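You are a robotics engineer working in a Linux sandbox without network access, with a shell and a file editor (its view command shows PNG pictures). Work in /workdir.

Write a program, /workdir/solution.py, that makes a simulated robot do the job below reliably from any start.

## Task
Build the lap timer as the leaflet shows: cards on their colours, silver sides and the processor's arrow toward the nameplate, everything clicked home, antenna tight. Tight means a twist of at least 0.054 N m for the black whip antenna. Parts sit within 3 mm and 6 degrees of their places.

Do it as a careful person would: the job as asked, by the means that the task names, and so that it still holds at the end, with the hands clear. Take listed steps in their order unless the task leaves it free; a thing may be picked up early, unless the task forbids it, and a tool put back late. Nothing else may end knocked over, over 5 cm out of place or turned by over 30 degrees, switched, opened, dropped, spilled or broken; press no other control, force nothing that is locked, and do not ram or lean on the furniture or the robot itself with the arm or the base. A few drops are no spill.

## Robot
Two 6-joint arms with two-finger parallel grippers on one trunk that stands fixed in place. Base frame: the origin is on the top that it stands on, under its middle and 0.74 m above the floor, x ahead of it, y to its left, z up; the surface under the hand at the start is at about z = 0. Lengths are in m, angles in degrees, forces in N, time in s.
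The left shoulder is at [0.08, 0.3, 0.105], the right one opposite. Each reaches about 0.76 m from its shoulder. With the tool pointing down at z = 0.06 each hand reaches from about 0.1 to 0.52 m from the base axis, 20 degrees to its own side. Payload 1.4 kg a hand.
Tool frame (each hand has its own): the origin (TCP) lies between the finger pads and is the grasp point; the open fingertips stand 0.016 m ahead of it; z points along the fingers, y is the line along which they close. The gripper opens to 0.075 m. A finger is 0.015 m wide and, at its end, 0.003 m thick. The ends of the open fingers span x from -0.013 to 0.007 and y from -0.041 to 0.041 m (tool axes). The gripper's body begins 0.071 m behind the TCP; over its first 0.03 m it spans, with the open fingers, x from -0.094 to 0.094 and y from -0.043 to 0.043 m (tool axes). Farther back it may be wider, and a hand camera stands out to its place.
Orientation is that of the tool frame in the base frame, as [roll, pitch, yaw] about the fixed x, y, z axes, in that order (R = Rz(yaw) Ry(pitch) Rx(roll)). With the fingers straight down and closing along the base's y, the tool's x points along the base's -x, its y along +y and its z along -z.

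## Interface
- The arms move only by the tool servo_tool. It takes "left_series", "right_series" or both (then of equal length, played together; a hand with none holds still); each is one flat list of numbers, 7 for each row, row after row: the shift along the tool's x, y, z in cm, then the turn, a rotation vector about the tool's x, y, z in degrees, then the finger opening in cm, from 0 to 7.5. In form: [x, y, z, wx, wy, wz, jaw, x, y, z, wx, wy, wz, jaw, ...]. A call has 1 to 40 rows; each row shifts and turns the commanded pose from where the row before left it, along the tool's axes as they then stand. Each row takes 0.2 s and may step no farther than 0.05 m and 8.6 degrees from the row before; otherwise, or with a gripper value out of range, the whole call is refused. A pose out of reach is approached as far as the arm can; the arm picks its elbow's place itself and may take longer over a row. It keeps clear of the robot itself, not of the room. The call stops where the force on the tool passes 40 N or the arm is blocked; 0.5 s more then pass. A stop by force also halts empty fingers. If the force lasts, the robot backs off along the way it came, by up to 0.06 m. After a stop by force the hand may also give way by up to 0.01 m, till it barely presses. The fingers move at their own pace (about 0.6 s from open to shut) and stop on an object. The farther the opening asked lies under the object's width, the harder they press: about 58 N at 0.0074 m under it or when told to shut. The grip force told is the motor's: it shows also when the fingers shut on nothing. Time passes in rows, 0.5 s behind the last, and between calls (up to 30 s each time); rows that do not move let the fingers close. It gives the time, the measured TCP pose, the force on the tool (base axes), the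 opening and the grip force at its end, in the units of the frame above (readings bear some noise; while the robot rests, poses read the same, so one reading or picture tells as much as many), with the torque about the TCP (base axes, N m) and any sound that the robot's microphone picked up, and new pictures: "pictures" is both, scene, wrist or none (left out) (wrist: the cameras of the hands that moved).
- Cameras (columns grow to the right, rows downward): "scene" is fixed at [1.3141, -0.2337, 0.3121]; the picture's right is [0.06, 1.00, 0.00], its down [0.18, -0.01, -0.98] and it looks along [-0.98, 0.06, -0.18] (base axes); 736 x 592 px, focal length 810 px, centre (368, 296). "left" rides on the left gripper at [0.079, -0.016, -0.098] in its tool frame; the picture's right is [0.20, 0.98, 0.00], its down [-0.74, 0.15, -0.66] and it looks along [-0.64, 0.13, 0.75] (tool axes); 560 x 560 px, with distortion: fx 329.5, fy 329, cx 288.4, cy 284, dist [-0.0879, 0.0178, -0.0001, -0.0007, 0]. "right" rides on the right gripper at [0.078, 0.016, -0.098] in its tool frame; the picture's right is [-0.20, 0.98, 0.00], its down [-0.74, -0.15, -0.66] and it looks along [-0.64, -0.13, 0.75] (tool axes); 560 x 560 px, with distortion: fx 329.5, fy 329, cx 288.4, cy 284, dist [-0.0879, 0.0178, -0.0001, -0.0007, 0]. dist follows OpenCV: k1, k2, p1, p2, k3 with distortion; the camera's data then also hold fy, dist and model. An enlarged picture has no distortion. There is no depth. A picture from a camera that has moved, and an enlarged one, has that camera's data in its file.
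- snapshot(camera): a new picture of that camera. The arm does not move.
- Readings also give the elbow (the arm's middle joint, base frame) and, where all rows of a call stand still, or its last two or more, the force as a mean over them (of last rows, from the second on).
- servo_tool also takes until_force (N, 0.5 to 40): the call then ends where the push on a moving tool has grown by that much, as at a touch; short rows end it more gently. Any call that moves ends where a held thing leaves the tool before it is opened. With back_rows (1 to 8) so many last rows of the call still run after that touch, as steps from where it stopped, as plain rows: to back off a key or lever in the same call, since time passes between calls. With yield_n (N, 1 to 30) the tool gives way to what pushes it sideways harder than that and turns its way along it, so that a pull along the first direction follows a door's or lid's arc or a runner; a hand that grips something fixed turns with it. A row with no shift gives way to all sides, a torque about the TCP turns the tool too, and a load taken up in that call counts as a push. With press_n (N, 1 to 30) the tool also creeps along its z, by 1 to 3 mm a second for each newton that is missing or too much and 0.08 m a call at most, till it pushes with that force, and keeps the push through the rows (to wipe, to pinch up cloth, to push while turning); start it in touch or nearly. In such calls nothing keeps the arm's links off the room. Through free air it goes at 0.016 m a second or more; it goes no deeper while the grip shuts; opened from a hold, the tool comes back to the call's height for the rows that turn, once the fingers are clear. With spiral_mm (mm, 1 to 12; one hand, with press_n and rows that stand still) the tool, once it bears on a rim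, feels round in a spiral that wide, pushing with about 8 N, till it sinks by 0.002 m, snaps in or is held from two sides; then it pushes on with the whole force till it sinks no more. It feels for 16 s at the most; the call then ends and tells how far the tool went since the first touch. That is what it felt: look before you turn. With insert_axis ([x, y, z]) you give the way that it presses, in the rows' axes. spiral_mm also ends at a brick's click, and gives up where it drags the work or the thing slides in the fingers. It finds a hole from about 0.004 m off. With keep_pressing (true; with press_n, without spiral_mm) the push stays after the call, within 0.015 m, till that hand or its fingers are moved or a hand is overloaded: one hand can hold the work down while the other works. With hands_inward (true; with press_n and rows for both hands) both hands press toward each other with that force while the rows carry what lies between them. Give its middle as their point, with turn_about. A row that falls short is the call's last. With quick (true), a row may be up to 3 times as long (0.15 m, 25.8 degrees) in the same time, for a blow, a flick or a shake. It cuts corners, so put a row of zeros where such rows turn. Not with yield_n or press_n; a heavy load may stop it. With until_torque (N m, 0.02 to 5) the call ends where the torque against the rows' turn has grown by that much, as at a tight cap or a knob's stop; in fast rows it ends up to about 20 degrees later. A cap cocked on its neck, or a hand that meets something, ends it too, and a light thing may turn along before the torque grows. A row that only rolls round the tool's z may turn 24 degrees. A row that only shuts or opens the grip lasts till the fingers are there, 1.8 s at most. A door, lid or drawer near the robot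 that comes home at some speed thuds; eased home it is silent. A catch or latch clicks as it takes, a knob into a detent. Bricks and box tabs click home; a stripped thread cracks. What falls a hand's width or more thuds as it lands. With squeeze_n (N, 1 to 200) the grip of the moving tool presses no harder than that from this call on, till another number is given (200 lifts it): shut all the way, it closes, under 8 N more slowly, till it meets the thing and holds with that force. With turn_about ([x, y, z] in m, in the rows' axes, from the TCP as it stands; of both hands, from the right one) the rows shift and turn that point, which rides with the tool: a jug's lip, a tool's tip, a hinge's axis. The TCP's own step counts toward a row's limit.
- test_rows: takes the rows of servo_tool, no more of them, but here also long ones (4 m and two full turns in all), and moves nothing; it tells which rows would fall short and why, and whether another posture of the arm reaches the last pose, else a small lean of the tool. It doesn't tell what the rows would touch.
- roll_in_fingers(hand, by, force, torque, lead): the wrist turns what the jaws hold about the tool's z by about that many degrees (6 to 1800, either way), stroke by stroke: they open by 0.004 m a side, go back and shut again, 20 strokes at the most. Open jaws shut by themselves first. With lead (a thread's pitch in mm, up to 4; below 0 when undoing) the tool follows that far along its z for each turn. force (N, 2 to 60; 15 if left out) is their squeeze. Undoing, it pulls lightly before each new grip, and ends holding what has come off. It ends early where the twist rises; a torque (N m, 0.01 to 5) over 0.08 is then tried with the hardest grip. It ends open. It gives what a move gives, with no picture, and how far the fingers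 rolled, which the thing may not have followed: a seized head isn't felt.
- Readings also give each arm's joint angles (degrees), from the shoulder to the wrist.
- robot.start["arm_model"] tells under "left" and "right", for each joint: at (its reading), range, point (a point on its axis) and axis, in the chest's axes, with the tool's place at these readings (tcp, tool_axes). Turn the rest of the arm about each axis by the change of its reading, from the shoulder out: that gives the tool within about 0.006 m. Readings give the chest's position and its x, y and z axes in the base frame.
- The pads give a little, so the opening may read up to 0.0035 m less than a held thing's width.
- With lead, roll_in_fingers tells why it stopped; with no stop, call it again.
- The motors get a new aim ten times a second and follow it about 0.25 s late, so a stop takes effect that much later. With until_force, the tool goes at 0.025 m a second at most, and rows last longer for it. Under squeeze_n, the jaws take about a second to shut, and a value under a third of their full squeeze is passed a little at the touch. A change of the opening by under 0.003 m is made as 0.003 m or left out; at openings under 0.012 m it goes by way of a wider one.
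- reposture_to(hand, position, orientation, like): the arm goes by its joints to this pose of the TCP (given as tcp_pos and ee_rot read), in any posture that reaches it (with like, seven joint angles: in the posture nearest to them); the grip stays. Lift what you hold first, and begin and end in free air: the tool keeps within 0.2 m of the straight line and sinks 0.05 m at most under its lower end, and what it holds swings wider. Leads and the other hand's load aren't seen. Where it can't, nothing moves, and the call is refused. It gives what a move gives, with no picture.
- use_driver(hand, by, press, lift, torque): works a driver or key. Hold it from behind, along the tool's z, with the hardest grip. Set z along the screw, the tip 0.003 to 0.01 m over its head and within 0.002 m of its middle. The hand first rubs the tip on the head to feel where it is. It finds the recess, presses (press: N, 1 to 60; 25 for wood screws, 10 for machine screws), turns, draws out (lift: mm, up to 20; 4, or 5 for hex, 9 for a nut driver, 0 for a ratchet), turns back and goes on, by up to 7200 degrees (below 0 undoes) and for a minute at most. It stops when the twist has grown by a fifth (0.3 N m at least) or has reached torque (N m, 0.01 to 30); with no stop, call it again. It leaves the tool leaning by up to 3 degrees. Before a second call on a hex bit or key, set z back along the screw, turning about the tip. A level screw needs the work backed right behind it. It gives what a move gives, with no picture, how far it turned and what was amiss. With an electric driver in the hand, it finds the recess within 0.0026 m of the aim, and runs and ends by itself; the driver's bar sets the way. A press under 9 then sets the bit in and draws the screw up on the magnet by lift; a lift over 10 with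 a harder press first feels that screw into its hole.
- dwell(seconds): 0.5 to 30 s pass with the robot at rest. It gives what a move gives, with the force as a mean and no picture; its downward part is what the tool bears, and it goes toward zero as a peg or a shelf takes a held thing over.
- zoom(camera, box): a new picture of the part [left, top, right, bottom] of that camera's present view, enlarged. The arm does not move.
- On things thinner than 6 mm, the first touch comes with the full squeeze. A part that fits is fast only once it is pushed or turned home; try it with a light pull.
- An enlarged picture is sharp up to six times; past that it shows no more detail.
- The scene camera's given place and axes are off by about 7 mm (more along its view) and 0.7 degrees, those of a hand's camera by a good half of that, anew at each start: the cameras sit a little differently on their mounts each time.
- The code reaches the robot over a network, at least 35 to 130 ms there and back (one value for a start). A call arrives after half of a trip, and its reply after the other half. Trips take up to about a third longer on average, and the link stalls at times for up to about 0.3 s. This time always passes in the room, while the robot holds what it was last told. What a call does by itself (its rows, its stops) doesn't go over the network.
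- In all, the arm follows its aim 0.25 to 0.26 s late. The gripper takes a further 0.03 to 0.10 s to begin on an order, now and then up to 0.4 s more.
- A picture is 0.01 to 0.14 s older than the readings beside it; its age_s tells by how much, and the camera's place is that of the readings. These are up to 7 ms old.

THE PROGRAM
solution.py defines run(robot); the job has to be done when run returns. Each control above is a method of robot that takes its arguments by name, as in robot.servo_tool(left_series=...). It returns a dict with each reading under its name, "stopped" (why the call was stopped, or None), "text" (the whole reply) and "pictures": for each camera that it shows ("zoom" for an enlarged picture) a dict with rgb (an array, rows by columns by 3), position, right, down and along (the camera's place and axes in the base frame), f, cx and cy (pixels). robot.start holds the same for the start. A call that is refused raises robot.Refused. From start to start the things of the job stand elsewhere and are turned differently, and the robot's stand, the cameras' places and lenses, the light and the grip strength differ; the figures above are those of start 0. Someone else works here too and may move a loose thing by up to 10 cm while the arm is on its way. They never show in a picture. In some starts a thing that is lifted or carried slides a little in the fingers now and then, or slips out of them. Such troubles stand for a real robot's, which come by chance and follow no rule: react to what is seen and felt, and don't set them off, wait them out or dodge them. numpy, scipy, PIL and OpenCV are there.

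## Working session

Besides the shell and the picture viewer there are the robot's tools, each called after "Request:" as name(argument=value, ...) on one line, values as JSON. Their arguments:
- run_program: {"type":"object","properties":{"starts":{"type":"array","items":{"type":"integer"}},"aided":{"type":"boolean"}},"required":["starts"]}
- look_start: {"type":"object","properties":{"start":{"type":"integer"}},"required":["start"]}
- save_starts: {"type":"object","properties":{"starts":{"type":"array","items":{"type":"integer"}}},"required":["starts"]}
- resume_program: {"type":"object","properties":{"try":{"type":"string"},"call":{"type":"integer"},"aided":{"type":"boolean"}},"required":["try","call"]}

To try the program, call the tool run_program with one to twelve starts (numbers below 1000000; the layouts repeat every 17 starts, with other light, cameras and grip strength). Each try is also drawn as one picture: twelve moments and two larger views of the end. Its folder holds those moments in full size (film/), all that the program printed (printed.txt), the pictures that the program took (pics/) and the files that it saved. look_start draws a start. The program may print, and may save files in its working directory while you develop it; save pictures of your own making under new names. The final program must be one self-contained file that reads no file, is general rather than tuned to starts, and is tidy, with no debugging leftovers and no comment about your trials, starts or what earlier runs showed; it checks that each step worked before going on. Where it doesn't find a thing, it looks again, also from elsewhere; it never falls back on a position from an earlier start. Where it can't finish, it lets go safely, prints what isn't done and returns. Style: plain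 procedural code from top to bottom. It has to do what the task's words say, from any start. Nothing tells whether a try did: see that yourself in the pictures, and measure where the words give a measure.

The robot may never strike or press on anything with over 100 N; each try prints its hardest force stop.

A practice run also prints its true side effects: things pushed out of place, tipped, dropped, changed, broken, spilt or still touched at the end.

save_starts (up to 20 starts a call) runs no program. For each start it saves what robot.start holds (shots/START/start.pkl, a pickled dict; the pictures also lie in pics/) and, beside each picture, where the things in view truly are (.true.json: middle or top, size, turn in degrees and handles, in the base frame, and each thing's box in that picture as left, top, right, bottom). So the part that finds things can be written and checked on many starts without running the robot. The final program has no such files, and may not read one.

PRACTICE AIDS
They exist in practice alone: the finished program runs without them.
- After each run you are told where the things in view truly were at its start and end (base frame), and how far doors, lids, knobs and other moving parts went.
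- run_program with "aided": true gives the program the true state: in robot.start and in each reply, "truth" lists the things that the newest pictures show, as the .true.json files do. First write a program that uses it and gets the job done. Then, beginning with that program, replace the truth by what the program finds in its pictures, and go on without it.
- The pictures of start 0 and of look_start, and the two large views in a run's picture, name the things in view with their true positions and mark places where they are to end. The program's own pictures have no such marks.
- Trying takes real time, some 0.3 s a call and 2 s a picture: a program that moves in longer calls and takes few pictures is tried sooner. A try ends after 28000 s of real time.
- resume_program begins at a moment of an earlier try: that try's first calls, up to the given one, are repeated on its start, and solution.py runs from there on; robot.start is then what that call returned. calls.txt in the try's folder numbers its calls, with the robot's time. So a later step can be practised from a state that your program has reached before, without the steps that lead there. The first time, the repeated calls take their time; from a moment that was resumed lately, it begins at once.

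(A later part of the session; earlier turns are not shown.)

View /workdir/pics/m.png

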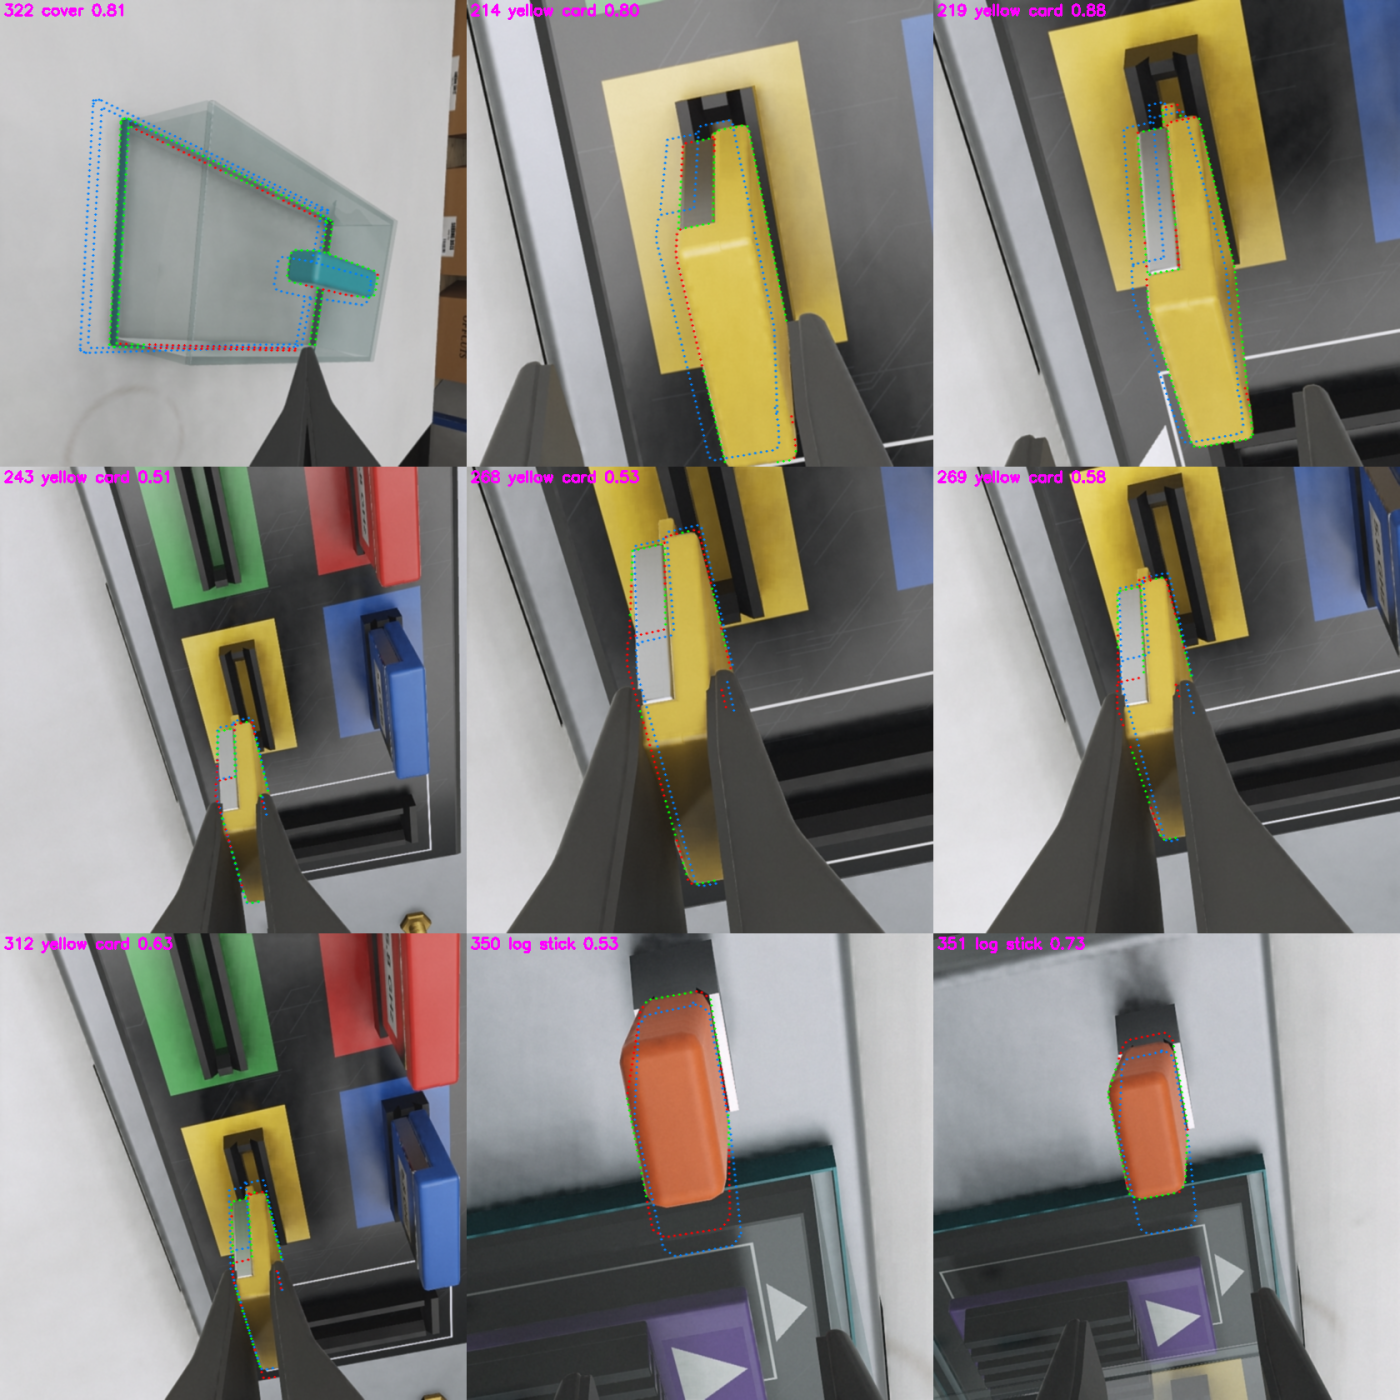

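```bash
cd /workdir/src; wc -l *.py; cat a_geometry.py b_vision.py
```

```text
   361 a_geometry.py
   360 b_vision.py
   192 c_motion.py
   192 d_plan.py
   151 dbg.py
   318 e_steps.py
     6 ed.py
  1423 main.py
    14 probe.py
    16 t_cmp.py
    58 t_fit.py
    10 t_map.py
    67 t_plan.py
    45 t_survey.py
  3213 total
"""Builds the lap timer with the right arm, guided by the camera on its hand.

Lengths are in m and angles in degrees; only the tables of shapes are written in mm.
A pose is a 4x4 matrix, and most helpers take whole arrays of poses.
All that the program knows about the robot and the table is kept in the namespace `w`.
A step that finds something amiss raises RuntimeError and is then taken up again.
"""
from itertools import product
from types import SimpleNamespace

import cv2
import numpy as np
from numpy.linalg import inv, norm
from scipy import ndimage, sparse
from scipy.sparse.csgraph import dijkstra
from scipy.spatial import ConvexHull
from scipy.spatial.transform import Rotation

X, Y, Z = range(3)
MM = 0.001


# ---------------------------------------------------------------------------------------- poses

def shift(x=0.0, y=0.0, z=0.0):
    offset = np.stack(np.broadcast_arrays(x, y, z), -1)
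    T = np.tile(np.eye(4), offset.shape[:-1] + (1, 1))
    T[..., :3, 3] = offset
    return T


def spin(axis, angle):
    angle = np.radians(angle)
    T = shift(np.zeros(angle.shape))
    i, j = (axis + 1) % 3, (axis + 2) % 3
    T[..., i, i] = T[..., j, j] = np.cos(angle)
    T[..., j, i], T[..., i, j] = np.sin(angle), -np.sin(angle)
    return T


def frame(position, axes):
    T = shift(*position)
    T[:3, :3] = axes
    return T


def apply(T, points):
    return points @ T[..., :3, :3].swapaxes(-1, -2) + T[..., None, :3, 3]


def twist(T):
    """A pose as six numbers: its shift and its rotation vector."""
    return np.r_[T[:3, 3], Rotation.from_matrix(T[:3, :3]).as_rotvec(degrees=True)]


def untwist(x):
    return frame(x[:3], Rotation.from_rotvec(x[3:], degrees=True).as_matrix())


def adjoint(T):
    """Carries small twists from the frame T into the frame in which T is given."""
    R = T[:3, :3]
    return np.block([[R, np.radians(np.cross(T[:3, 3], R.T).T)], [np.zeros((3, 3)), R]])


def heading(T):
    return np.degrees(np.arctan2(T[..., 1, 0], T[..., 0, 0]))


def slant(T):
    """How far a pose's z axis leans from upright."""
    return np.degrees(np.arccos(np.clip(T[..., 2, 2], -1, 1)))


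def level(T):
    return shift(T[0, 3], T[1, 3]) @ spin(Z, heading(T))


# ------------------------------------------------------------------------------------------ arm

SHOULDER = np.array([0.06, -0.3, 0.105])
REACH_OUT, UPPER_ARM, FOREARM, CRANK, WRIST = 0.02, 0.264, 0.2523, 13.77, 0.074
TOOL = shift(0.044, 0, 0.1663)
LOWEST = np.array([-148, -88, 26, -88, 2, -118])
HIGHEST = np.array([173, 118, 175, 88, 178, 118])


def links(q):
    """The frames of the elbow, the wrist and the tool at the joint angles q."""
    q = np.moveaxis(q, -1, 0)
    shoulder = shift(*SHOULDER) @ spin(Z, q[0]) @ shift(REACH_OUT) @ spin(Y, q[1])
    elbow = shoulder @ shift(z=UPPER_ARM) @ spin(Y, q[2] - CRANK)
    wrist = elbow @ shift(z=FOREARM) @ spin(Y, q[3] + CRANK)
    return elbow, wrist, wrist @ shift(z=WRIST) @ spin(X, q[4] - 90) @ spin(Z, q[5]) @ TOOL


def tool_at(q):
    return links(q)[2]


def joints(T):
    """The joint angles for a tool pose; out of reach, the elbow comes out straight."""
    x, y, z = np.moveaxis((T @ inv(TOOL))[..., :3, 3] - SHOULDER, -1, 0)
    pan = np.arctan2(y, x)
    R = spin(Z, -np.degrees(pan)) @ T
    pitch = np.arctan2(R[..., 0, 2], R[..., 2, 2]) % (2 * np.pi)
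    out, up = np.hypot(x, y) - REACH_OUT - WRIST * np.sin(pitch), z - WRIST * np.cos(pitch)
    bend = np.arccos(np.clip((out**2 + up**2 - UPPER_ARM**2 - FOREARM**2) / (2 * UPPER_ARM * FOREARM), -1, 1))
    lift = np.arctan2(out, up) - np.arctan2(FOREARM * np.sin(bend), UPPER_ARM + FOREARM * np.cos(bend))
    q = [pan, lift, bend, pitch - lift - bend,
         np.arccos(np.clip(R[..., 1, 2], -1, 1)), np.arctan2(R[..., 1, 0], R[..., 1, 1])]
    return np.degrees(np.stack(q, -1)) + (0, 0, CRANK, -CRANK, 0, 0)


def slack(T):
    """How many degrees the joints keep from their limits at a tool pose."""
    q = joints(T)
    return np.minimum(q - LOWEST, HIGHEST - q).min(-1)


def polar(T):
    """Distance and bearing of a pose from the shoulder, seen from above."""
    x, y = T[..., 0, 3] - SHOULDER[0], T[..., 1, 3] - SHOULDER[1]
    return np.hypot(x, y), np.degrees(np.arctan2(y, x))


def downward(yaw, lean=0):
    """The tool pointing down, its fingers leaning toward the direction yaw."""
    return spin(Z, yaw) @ spin(Y, 180 - np.asarray(lean))


def within_reach(T):
    """The tool pose T, leaned outward no more than the wrist's range demands."""
    outward = shift(*T[:3, 3]) @ spin(Z, polar(T)[1])
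    options = outward @ spin(Y, -np.arange(0, 40, 1.5)) @ inv(outward) @ T
    return options[np.argmax(np.minimum(slack(options), 3))]


# --------------------------------------------------------------------------------------- shapes

def solid(corners, paint):
    points = np.array(corners, float) * MM
    return SimpleNamespace(points=points, planes=np.unique(ConvexHull(points).equations.round(7), axis=0), paint=paint)


def block(centre, size, heights, paint, bevel=0.0):
    middle, half = np.array([*centre, np.mean(heights)]), np.array([*size, np.ptp(heights)]) / 2
    return solid([middle + (half - cut) * sign
                  for sign in product((-1, 1), repeat=3) for cut in bevel * (1 - np.eye(3))], paint)


def cone(centre, radii, heights, paint, sides=16):
    angles = np.arange(sides) * 2 * np.pi / sides
    return solid([(centre[0] + r * np.sin(a), centre[1] + r * np.cos(a), z)
                  for r, z in zip(radii, heights) for a in angles], paint)


def decal(corners, height, paint):
    return solid([(x, y, z) for x, y in corners for z in (height - 0.02, height + 0.03)], paint)


def patch(centre, size, height, paint):
    return decal(centre + np.array(list(product((-0.5, 0.5), repeat=2))) * size, height, paint)


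def moved(T, solids):
    back = inv(T)
    return [SimpleNamespace(points=apply(T, s.points), planes=s.planes @ back, paint=s.paint) for s in solids]


def corners(solids):
    return np.vstack([s.points for s in solids])


def grid(solids, step):
    """Points that fill the box around some solids."""
    low, high = corners(solids).min(0), corners(solids).max(0)
    return np.array(list(product(*(np.linspace(a, b, int((b - a) / step) + 2) for a, b in zip(low, high)))))


def card(colour):
    return [block((0, 1.9), (27.75, 4), (6.3, 31), colour, 0.3), block((0, 0), (27.85, 8), (30.2, 36), colour, 0.5),
            block((0, -2.05), (25.9, 3.9), (6.3, 28.9), 'silver'), block((0, 0), (21, 2), (0, 6.3), 'silver')]


def hand_shape(opening):
    """The fingers' four sections on either side, from the tips up, and then the gripper's body."""
    cuts = [(16, -5.1, 5.3, 0.3, 3), (6.2, -12.8, 5.75, -0.1, 4.5), (-12, -28.7, 6.35, 0.6, 7.3),
            (-25, -40, 6.35, 1.2, 13), (-45, -94, 6.35, 3, 27), (-62, -94, 8, 3, 40)]
    fingers = [solid([(x, side * (opening / MM / 2 + y), z) for z, back, front, inner, outer in pair
                      for x, y in ((back, inner), (back, inner + 2), (front, inner), (front, outer))], 'hidden')
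               for pair in zip(cuts, cuts[1:]) for side in (-1, 1)]
    return fingers + [block((-42, 0), (104, 96), (-160, -60), 'hidden')]


# Each thing's frame lies at the middle of its foot. The base has its nameplate toward -y and the
# antenna toward +x; a part that sits right in it is turned the same way.
SLOTS = {'red': (-70, 19), 'blue': (-24, 19), 'yellow': (-24, -19), 'green': (-70, -19)}
PORT, STUD = (81.1, -26.05), (81.1, 24.1)
LEAFLET_FACE = shift(0, -0.0965) @ spin(X, 60)
SHAPES = {
    'base': [
        *(patch((x, y - 1.55), (38.1, 25.15), 23, colour) for colour, (x, y) in SLOTS.items()),
        *(block(slot, (29.6, 9.6), (23, 29.8), 'black') for slot in SLOTS.values()),
        block((0, 0), (210, 100), (0, 15.6), 'grey', 1.9),
        solid([(-23 + i * (71.5 - cut), j * (40.5 - cut), z) for i, j in product((-1, 1), repeat=2)
               for cut, z in ((0, 15.6), (0, 19.85), (2.5, 23))], 'dark'),
        block((26, 0), (13.2, 50), (23, 29.8), 'black'), decal([(18.9, -31), (33.3, -31), (26.1, -37.1)], 23, 'white'),
        *(patch((26.1 + side * 16.3, 0), (0.64, 59.6), 23, 'white') for side in (-1, 1)),
        *(patch((26.1, side * 29.8), (32.6, 0.64), 23, 'white') for side in (-1, 1)),
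        block(PORT, (18.4, 11), (15.6, 26), 'black'),
        cone(STUD, (3.3, 3.3), (15.6, 24.5), 'yellow'), cone(STUD, (5.75, 5.75), (15.6, 18.2), 'yellow', 6)],
    'card stand': [block((0, 0), (200, 40), (0, 6), 'dark', 1.2),
                   *(block((x, 0), (31, 10.6), (6, 12.6), 'black') for x in (-75, -25, 25, 75))],
    'parts stand': [block((0, 0), (200, 66), (0, 6.1), 'dark', 1.2), block((-5, 0), (19.5, 12.2), (6.1, 18), 'black'),
                    block((58, 0), (13.6, 51.5), (6.1, 12.9), 'black')],
    'leaflet': [
        *moved(LEAFLET_FACE, [
            *(patch((119 + 0.69 * x, 48 + 0.69 * y), (27, 18), 0.2, colour)
              for colour, (x, y) in zip(SLOTS, ((-91, 19), (-46, 19), (-46, -19), (-91, -19)))),
            patch((103, 48.5), (144, 69), 0.1, 'dark'),
            decal([(-159, 47), (-140, 74), (-42, 42), (-55, 12)], 0.1, 'dark'),
            decal([(-196, 218), (-183, 245), (-104, 222), (-115, 197)], 0.1, 'dark')]),
        solid([(x, y, z) for x in (-210, 210) for y, z in ((-96.5, 0), (56.5, 265), (96.5, 0))], 'white')],
    **{colour + ' card': card(colour) for colour in SLOTS},
    'processor': [block((0, 0), (29.8, 56), (5.9, 10.1), 'purple', 0.2), block((0, 6), (30, 35.7), (10.1, 20), 'black'),
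                  decal([(-8.2, -15), (8.2, -15), (0, -26.4)], 10.1, 'white'), block((0, 0), (8, 44), (0, 5.9), 'black')],
    'cover': [block((0, 0), (54.7, 13.3), (52.5, 70), 'teal', 1.9), block((0, 0), (150, 88), (0, 52.5), 'clear'),
              *(block((0, side * 44), (150, 0.85), (0, 4.1), 'dark') for side in (-1, 1)),
              *(block((side * 74.6, 0), (0.85, 88.8), (0, 4.1), 'dark') for side in (-1, 1))],
    'log stick': [block((0, 0), (17.5, 8.8), (11.5, 45), 'orange', 1.15), block((0, 0), (12, 4.5), (0, 11.5), 'silver')],
    'antenna': [cone((0, 0), (5.56, 3.9), (20.3, 106), 'black'), cone((0, 0), (8.05, 8.05), (0, 20.3), 'black')]}
FLAT = ('leaflet', 'base', 'card stand', 'parts stand')
STANDS = {'green card': ('card stand', 25, 7), 'red card': ('card stand', -25, 7), 'blue card': ('card stand', 75, 7),
          'yellow card': ('card stand', -75, 7), 'log stick': ('parts stand', -5, 7), 'antenna': ('parts stand', -68, 6)}
MAST_AND_SHOULDER = [cone((0, 0), (55, 40), (0, 100), 'hidden'), cone(SHOULDER[:2] / MM, (70, 70), (0, 120), 'hidden'),
                     *moved(shift(z=0.09) @ spin(Y, -15), [cone((0, 0), (28, 28), (0, 600), 'hidden')])]
IDLE_HAND = [block((0, 0), (210, 100), (-260, 20), 'hidden')]


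def grasps(grips, leans):
    """Tool poses on a thing, and its width there, for grips given as (x, y, z, closing direction, width)."""
    options = [(shift(x * MM, y * MM, z * MM) @ downward(yaw + flip, lean) @ shift(z=-10 * MM), width * MM)
               for (x, y, z, yaw, width), flip, lean in product(grips, (0, 180), leans)]
    return np.array([pose for pose, _ in options]), np.array([width for _, width in options])


def part(seat, entry, grips, rests, lean, turns=(0,), spare=16):
    """entry: how deep it goes in; rests: how it may lie on the table, as turns about x and y;
    lean: how far the hand may lean to put it in; turns: how it may be turned in its seat;
    spare: how much wider than the part the fingers open."""
    poses, widths = grasps(grips, np.arange(-180, 180, 7.5))
    return SimpleNamespace(seats=shift(*np.array(seat) * MM) @ spin(Z, turns), entry=entry * MM, grasps=poses, widths=widths,
                           rests=np.array([spin(X, a) @ spin(Y, b) for a, b in rests]), lean=lean, spare=spare * MM)


# The parts, in the leaflet's order.
PARTS = {
    **{colour + ' card': part((*slot, 24.5), 5.3, [(0, 0, 30, 0, 8), (0, 0, 30, 90, 28)], [(90, 0), (-90, 0)], 50)
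       for colour, slot in SLOTS.items()},
    'processor': part((26, 0, 24.2), 5.6, [(0, 4, 13, 90, 30), (0, 6, 18, 0, 35.7), (0, 6, 20.5, 0, 35.7)],
                      [(0, 0), (0, 90), (0, -90), (180, 0)], 10),
    'cover': part((-23, 0, 15.6), 7.4, [(0, 0, 63, 0, 13.3), (0, 0, 63, 90, 54.7)], [(0, 0)], 16, (0, 180)),
    'log stick': part((*PORT, 17.7), 8.3, [(0, 0, 39, 0, 8.8), (0, 0, 39, 90, 17.5)], [(90, 0), (-90, 0)], 50),
    'antenna': part((*STUD, 19.5), 5, [(0, 0, 56, yaw, 9.6) for yaw in (0, 45, 90, 135)], [(90, 0)], 50,
                    np.arange(0, 360, 30), 36)}
BASE_GRASPS, BASE_WIDTHS = grasps(
    [(26, 0, 30.5, 90, 13.2), (26, 0, 30.5, 0, 50), (*PORT, 25, 0, 11), (-23, 0, 78.6, 0, 13.3), (-23, 0, 78.6, 90, 54.7),
     *((*slot, z, yaw, width) for z in (30.5, 31.7) for slot in SLOTS.values() for yaw, width in ((0, 9.6), (90, 29.6)))],
    np.arange(-60, 61, 7.5))

# The hand as balls (x, y, z, radius); those of a finger move out with the opening.
FINGER = [(x, r, z, r) for z, r, row in (
    (14, 2, (-3, 3)), (9, 2.5, (-8, -2, 3)), (3, 3, (-12, -5, 2)), (-5, 4, (-19, -9, 1)), (-14, 5, (-26, -13, 0)),
    (-25, 8, (-34, -17, -1)), (-37, 12, (-60, -40, -20, -3)), (-52, 18, (-82, -56, -30, -6))) for x in row]
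BODY = [*((x, y, -85, 36) for x in (-68, -20) for y in (-22, 22)), (-44, 0, -125, 52), (-44, 0, -170, 50),
        (87, 18, -108, 26), (45, 10, -112, 28)]
BALLS = np.array(FINGER + [(x, -y, z, r) for x, y, z, r in FINGER] + BODY) * MM
SPREAD = np.outer(np.repeat([0.5, -0.5, 0], [len(FINGER), len(FINGER), len(BODY)]), (0, 1, 0, 0))


def placed(T, balls):
    centres = apply(T, balls[..., :3])
    return np.concatenate([centres, np.broadcast_to(balls[..., 3:], centres.shape[:-1] + (1,))], -1)


def hand_balls(T, opening):
    return placed(T, BALLS + np.asarray(opening)[..., None, None] * SPREAD)


def forearm_balls(q):
    return placed(links(q)[0], np.array([(0, 0, share * FOREARM, 0.04) for share in (0.1, 0.4, 0.7, 1)]))


def clearance(balls, solids, enough):
    """The least distance of each set of balls from the solids, told up to `enough`."""
    flat = balls.reshape(-1, 4)
    gaps = np.full(len(flat), enough)
    low, high = (flat[:, :3] - flat[:, 3:] - enough).T.copy(), (flat[:, :3] + flat[:, 3:] + enough).T.copy()
    for s in solids:
        near = np.flatnonzero(((low < s.points.max(0)[:, None]) & (high > s.points.min(0)[:, None])).all(0))
        distance = (flat[near, :3] @ s.planes[:, :3].T + s.planes[:, 3]).max(1) - flat[near, 3]
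        gaps[near] = np.minimum(gaps[near], distance)
    return gaps.reshape(balls.shape[:-1]).min(-1)


def headroom(balls):
    """The least height of each set of balls over the table."""
    return (balls[..., 2] - balls[..., 3]).min(-1)
< truncated lines 326-451 >
...ids):
    """The hand and those of the solids that come into a picture, in the camera's frame."""
    edge = sight_lines(view, np.array([(0, 0), view.rgb.shape[1::-1]]))[:, :2]

    def in_view(p):
        return ((p[:, :2] > edge[0] * p[:, 2:]).any(0) & (p[:, :2] < edge[1] * p[:, 2:]).any(0)).all()

    return [s for s in view.hand + moved(inv(view.camera), solids) if in_view(s.points)]


def contrast(inside, outside):
    """The map in which the edge between two paints shows, and by what factor the step is to be taken."""
    if inside in HUES and inside != outside:
        return inside, 1
    if outside in HUES and inside != outside:
        return outside, -1
    if inside in GREYS and outside in GREYS:
        return 'light', 2 * np.sign(GREYS[inside] - GREYS[outside])
    return 'shade', 2 * (outside != 'hidden')


def outline(view, T, solids, others, step):
    """Points on the edges that a thing at T should show, with their pixels, normals and contrasts."""
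    own = moved(inv(view.camera) @ T, solids)
    panes = [s for s in own + others if s.paint == 'clear']
    own, others = ([s for s in scene if s.paint != 'clear'] for scene in (own, others))
    points, normals, owner = [np.zeros((0, 3))], [np.zeros((0, 2))], []
    for index, s in enumerate(own):
        if s.points[:, 2].min() < 0.02:
            continue
        pixels = project(view, s.points)
        a = cv2.convexHull(pixels.astype(np.float32), returnPoints=False)[:, 0]
        b = np.roll(a, -1)
        sides = pixels[b] - pixels[a]
        length = norm(sides, axis=1)
        ends = np.r_[0, np.cumsum(length)]
        at = np.arange(step / 2, ends[-1], step)
        k = np.searchsorted(ends, at) - 1
        t = (at - ends[k]) / length[k] * s.points[a[k], 2]
        t = (t / (t + (ends[k + 1] - at) / length[k] * s.points[b[k], 2]))[:, None]
        points.append(s.points[a[k]] * (1 - t) + s.points[b[k]] * t)
        normals.append(sides[k, ::-1] * (1, -1) / length[k, None])
        owner += [index] * len(k)
    points, normals, owner = np.vstack(points), np.vstack(normals), np.array(owner, int)
    pixels = project(view, points)
    shown = ((pixels > 4) & (pixels < view.rgb.shape[0] - 5)).all(1)
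    points, normals, owner, pixels = points[shown], normals[shown], owner[shown], pixels[shown]
    paints = np.array([s.paint for s in own + others] + ['table'])
    (inner, inner_depth), (outer, outer_depth) = (cast(view, own + others, pixels + d * normals) for d in (-1.5, 2.5))
    depth = points[:, 2]
    contrasts = [contrast(a, b) for a, b in zip(paints[owner], paints[outer])]
    cues, factors = np.array([c for c, _ in contrasts], str), np.array([f for _, f in contrasts], float)
    keep = ((paints[inner] == paints[owner]) & ((paints[outer] != paints[owner]) | (outer >= len(own))) & (factors != 0)
            & (outer_depth > depth * (1 - 6 / view.f) - MM)
            & (inner_depth > depth - np.where(inner == owner, 0.03, 2 * MM)))
    return SimpleNamespace(points=apply(inv(T) @ view.camera, points[keep]), pixels=pixels[keep], normals=normals[keep],
                           cues=cues[keep], factors=factors[keep], depth=depth[keep],
                           faint=((cues == 'shade') | (cast(view, panes, pixels)[1] < depth - 2 * MM))[keep])


def edge_offsets(view, edges, reach):
    """How far along its normal each edge truly lies, in pixels, and whether it shows at all."""
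    steps = np.arange(-reach - 4, reach + 5)
    lines = edges.pixels[:, None] + edges.normals[:, None] * steps[:, None]
    profile = np.zeros(lines.shape[:2])
    for cue in set(edges.cues):
        these = edges.cues == cue
        profile[these] = sample(view.maps[cue], lines[these]) * edges.factors[these, None]
    drop = (profile[:, 2:-6] + profile[:, 3:-5] - profile[:, 5:-3] - profile[:, 6:-2]) / 2
    drop = np.where((edges.cues == 'shade')[:, None], np.abs(drop), drop)
    best = np.argmax(np.tanh(drop) * (1 - 0.4 * (steps[4:-4] / reach)**2), 1)
    every = np.arange(len(best))
    rgb = sample(view.rgb, lines)[every[:, None], best[:, None] + np.arange(1, 8)]
    across = rgb[:, :1] - rgb[:, -1:]
    share = np.clip(((rgb - rgb[:, -1:]) * across).sum(2) / ((across**2).sum(2) + 1e-3), 0, 1)
    slope = np.maximum(share[:, :-1] - share[:, 1:], 0)**2 + 1e-9
    return best - reach + slope @ (np.arange(6) - 2.5) / slope.sum(1), drop[every, best] > 0.3


def slide(view, T, solids, others, span):
    """Shifts a thing across the picture, by up to span, to where its edges agree best; also tells how well."""
    edges = outline(view, T, solids, others, 9)
    if len(edges.points) < 8:
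        return T, 0.0
    scale = np.median(edges.depth) / view.f
    stride = max(2, int(span / scale / 10))
    offsets = np.array(list(product(np.arange(-10, 11) * stride, repeat=2)))
    score = np.zeros(len(offsets))
    for cue in set(edges.cues) - {'shade'}:
        these = edges.cues == cue
        blurred = cv2.blur(view.maps[cue], (stride | 1, stride | 1))
        inner, outer = (sample(blurred, (edges.pixels[these] + d * edges.normals[these])[:, None] + offsets)
                        for d in (-stride, stride))
        score += np.tanh((inner - outer) * edges.factors[these, None]).sum(0)
    best = np.argmax(score * (1 - 0.1 * (offsets**2).sum(1) / (10 * stride)**2))
    return shift(*view.camera[:3, :2] @ offsets[best] * scale) @ T, score[best] / ((edges.cues != 'shade').sum() + 10)


def agreement(view, T, solids, others):
    """What share of the edges of a thing at T lie on edges in the picture; faint ones that don't show count less."""
    edges = outline(view, T, solids, others, 5)
    if len(edges.points) < 12:
        return 0.0
    offsets, shown = edge_offsets(view, edges, 4)
    close = shown & (np.abs(offsets) < np.maximum(1.5, 0.3 * MM * view.f / edges.depth))
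    return close.sum() / (np.where(edges.faint & ~shown, 0.25, 1).sum() + 15)


def fit(view, T, solids, others, expected, leeway):
    """Moves a thing from T until its edges lie on those in the picture; also tells their agreement.

    The columns of leeway are the twists by which it may well differ from the expected pose.
    """
    prior = inv(leeway @ leeway.T + np.diag([1e-9] * 3 + [1e-3] * 3))
    for reach in (20, 9, 4):
        edges = outline(view, T, solids, others, 5)
        if len(edges.points) < 12:
            return T, 0.0
        offsets, shown = edge_offsets(view, edges, reach)
        if shown.sum() < 12:
            return T, 0.0
        points, normals = edges.points[shown], edges.normals[shown]
        goal = ((edges.pixels * edges.normals).sum(1) + offsets)[shown]
        for turn in range(6):
            relative = inv(view.camera) @ T
            seen = apply(relative, points)
            miss = goal - (project(view, seen) * normals).sum(1)
            slope = np.c_[normals, -(normals * seen[:, :2]).sum(1) / seen[:, 2]] * view.f / seen[:, 2:] @ relative[:3, :3]
            slope = np.c_[slope, np.radians(np.cross(points, slope))]
            noise = max(0.6, 1.2 * np.median(np.abs(miss)), (reach - 4) * 0.6 * 0.7**turn)
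            weighted = slope.T / (1 + (miss / noise)**2)**2 / (3 * noise)**2
            T = T @ untwist(np.linalg.solve(weighted @ slope + prior, weighted @ miss + prior @ twist(inv(T) @ expected)))
    return T, agreement(view, T, solids, others)


def calibrate(w):
    """Finds how the camera sits on the hand, from where it sees the open fingers."""
    tool, fingers = tool_pose(w), hand_shape(w.reply['right_finger_gap'])
    tips = [SimpleNamespace(points=s.points, planes=s.planes, paint='black') for s in fingers[:4]]
    view = picture(w, apply(tool, corners(tips)), 0.015)
    others = view.hand[4:]
    start, _ = slide(view, tool, tips, others, 0.01)
    seen, _ = fit(view, start, tips, others, tool, np.diag([4 * MM] * 3 + [0.3] * 3))
    w.mount = inv(seen) @ tool @ w.mount


def leeway(w, name, T, doubt):
    """By what twists a thing may seem to differ from T: six for its own moves, then six for the arm's error."""
    at_tool = adjoint(inv(T) @ tool_pose(w))
    if w.carrier.get(name) == 'hand':
        return np.c_[at_tool * np.array([1, 0.5, 1, 300, 1500, 300]) * doubt, np.zeros((6, 6))]
    if name in FLAT:
        own = np.array([1, 1, 0, 0, 0, 400]) * doubt
    elif w.carrier.get(name) in FLAT:
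        own = np.array([0.25, 0.25, 1, 600, 600, 600]) * doubt
    else:
        tip = min(doubt * (300 if name == 'cover' else 1000), 12)
        own = np.array([doubt, doubt, doubt / 2, tip, tip, min(doubt * 1000, 12)])
    upright = adjoint(frame((0, 0, 0), T[:3, :3].T))
    return np.c_[upright * own, at_tool * np.array([6 * MM] * 3 + [1.5] * 3) * w.drift]


def settled(name, T):
    """A part's pose, put right onto the table and flat on one of its sides where it is nearly so."""
    rest = min(np.r_[[np.eye(4)], PARTS[name].rests], key=lambda rest: slant(T @ inv(rest)))
    if slant(T @ inv(rest)) < 3:
        T = shift(z=T[2, 3]) @ level(T @ inv(rest)) @ rest
    foot = apply(T, corners(SHAPES[name]))[:, 2].min()
    return shift(z=-foot if foot < 0.01 else 0) @ T


def register(w, name, expected, seen, leeways):
    """Takes in a sighting: shares the surprise between the thing's place and the arm's error."""
    carrier = w.carrier.get(name, 'table')
    if carrier == 'hand':
        assign(w, name, carrier, seen)
        return
    shares = np.linalg.pinv(leeways) @ twist(inv(expected) @ seen)
    T = seen @ untwist(-leeways[:, 6:] @ shares[6:])
    if carrier == 'table':
        T = level(T) if name in FLAT else settled(name, T)
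    link = unrolled(w.reading)
    w.error = inv(link) @ T @ inv(seen) @ tool_pose(w) @ inv(w.reading) @ link
    w.drift = 0.15 if name in FLAT else max(0.15, 0.6 * w.drift)
    assign(w, name, carrier, T)


def stray(w, name, doubt):
    """How far from where it is believed a thing may show."""
    if w.carrier[name] == 'hand':
        return 2.5 * doubt
    return 2.5 * doubt + w.drift * (0.012 + 0.05 * norm((pose_of(w, name) - tool_pose(w))[:3, 3]))


def tipped(w, name):
    """A thing's believed pose, and those into which it could have tipped from there."""
    T = pose_of(w, name)
    if w.carrier[name] == 'hand':
        pivot, turns = tool_pose(w) @ shift(z=0.01), spin(Y, (0, -12, 12, -25, 25))
    elif name in FLAT:
        return [T]
    else:
        angles = (-4, 4) if name == 'cover' else (-18, 18)
        pivot, turns = level(T) @ shift(z=T[2, 3]), np.r_[[np.eye(4)], spin(X, angles), spin(Y, angles)]
    return pivot @ turns @ inv(pivot) @ T


def measure(w, view, name, doubt):
    """Measures a thing that should be within about `doubt` of where it is believed; tells whether it is there."""
    view.camera = tool_pose(w) @ w.mount
    T, solids = pose_of(w, name), assembly(w, name)
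    others, leeways = backdrop(view, surroundings(w, name)), leeway(w, name, T, doubt)
    results = [fit(view, T, solids, others, T, leeways)]
    if w.carrier[name] == 'hand':  # it counts as having slipped only where that fits clearly better
        results.append((T, agreement(view, T, solids, others) + 0.06))
    if results[0][1] < 0.75:
        start, _ = slide(view, T, solids, others, stray(w, name, doubt))
        results.append(fit(view, start, solids, others, T, leeways))
    for start in tipped(w, name):
        if max(quality for _, quality in results) < 0.65:
            bold, quality = fit(view, slide(view, start, solids, others, stray(w, name, doubt))[0], solids, others, start, 4 * leeways)
            results.append((bold, quality - 0.1))
    seen, quality = max(results, key=lambda result: result[1])
    if quality >= GOOD_FIT:
        register(w, name, T, seen, leeways)
    return quality >= GOOD_FIT


def look(w, name, doubt=1 * MM, focus=None):
    """Measures a thing in a new picture of it, or of some points on it."""
    points = apply(pose_of(w, name), corners(assembly(w, name)) if focus is None else focus)
    return measure(w, picture(w, points, stray(w, name, doubt)), name, doubt)


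def attitudes(name):
    """All ways in which a thing may stand or lie on the table."""
    rests = [np.eye(4)]
    if name in PARTS:
        rests += [rest for rest in PARTS[name].rests if slant(rest) > 1]
    if name in ('processor', 'cover'):
        rests += [spin(axis, tip) for axis in (X, Y) for tip in ((-45, -20, 20, 45) if name == 'processor' else (-20, 20))]
    yaws = np.arange(0, 180 if name == 'cover' else 360, 10 if name in FLAT else 15)
    poses = (spin(Z, yaws)[:, None] @ np.array(rests)).reshape(-1, 4, 4)
    return shift(z=-apply(poses, corners(SHAPES[name]))[..., 2].min(-1)) @ poses


def spots(view, mark, others):
    """Sight lines to the blobs that could be a certain solid on the table, the likeliest first."""
    mask = view.maps[mark.paint] > 0.5 if mark.paint in HUES else view.maps['light'] < -0.7
    count, _, stats, middles = cv2.connectedComponentsWithStats(cv2.morphologyEx(
        mask.astype(np.uint8), cv2.MORPH_CLOSE, np.ones((5, 5), np.uint8)))
    hit, behind = cast(view, others, middles[1:])
    rays = sight_lines(view, middles[1:]) @ view.camera[:3, :3].T
    depth = (mark.points[:, 2].mean() - view.camera[2, 3]) / np.minimum(rays[:, 2], -1e-3)
    size = np.sqrt(stats[1:, cv2.CC_STAT_AREA] / np.prod(np.sort(np.ptp(mark.points, axis=0))[1:])) * depth / view.f
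    reach = norm((view.camera[:3, 3] + rays * depth[:, None] - SHOULDER)[:, :2], axis=1)
    likely = (size > 0.25) & (size < 1.7) & (reach < 0.95) & (stats[1:, cv2.CC_STAT_AREA] > 12)
    likely &= (depth < behind + 0.05) & ~np.isin(np.array([s.paint for s in others] + ['table'])[hit], ['hidden', mark.paint])
    return rays[likely][np.argsort(np.abs(size[likely] - 0.8))][:4]


def find(w, name, overview):
    """Looks for a thing anywhere in the present view; tells whether it has been found."""
    solids, known = assembly(w, name), surroundings(w, name)
    mark = next((s for s in solids if s.paint in HUES), solids[0])
    poses = attitudes(name)
    marks = apply(poses, mark.points).mean(1)
    for ray in spots(overview, mark, backdrop(overview, known)):
        eye = overview.camera[:3, 3]
        offsets = eye + ray * ((marks[:, 2:] - eye[2]) / ray[2]) - marks
        guesses = shift(*offsets.T) @ poses
        view = picture(w, apply(guesses, corners(solids)).reshape(-1, 3), 0.01)
        others = backdrop(view, known)
        trials = sorted((slide(view, T, solids, others, 0.02) for T in guesses), key=lambda trial: -trial[1])
        results = []
        for T, _ in trials[:4]:
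            T = level(T) if name in FLAT else T
            leeways = leeway(w, name, T, 0.025)
            results.append((T, leeways, *fit(view, T, solids, others, T, leeways)))
        T, leeways, seen, quality = max(results, key=lambda result: result[3])
        if quality > GOOD_FIT + 0.1:
            w.carrier[name] = 'table'
            register(w, name, T, seen, leeways)
            return True
    return False
```

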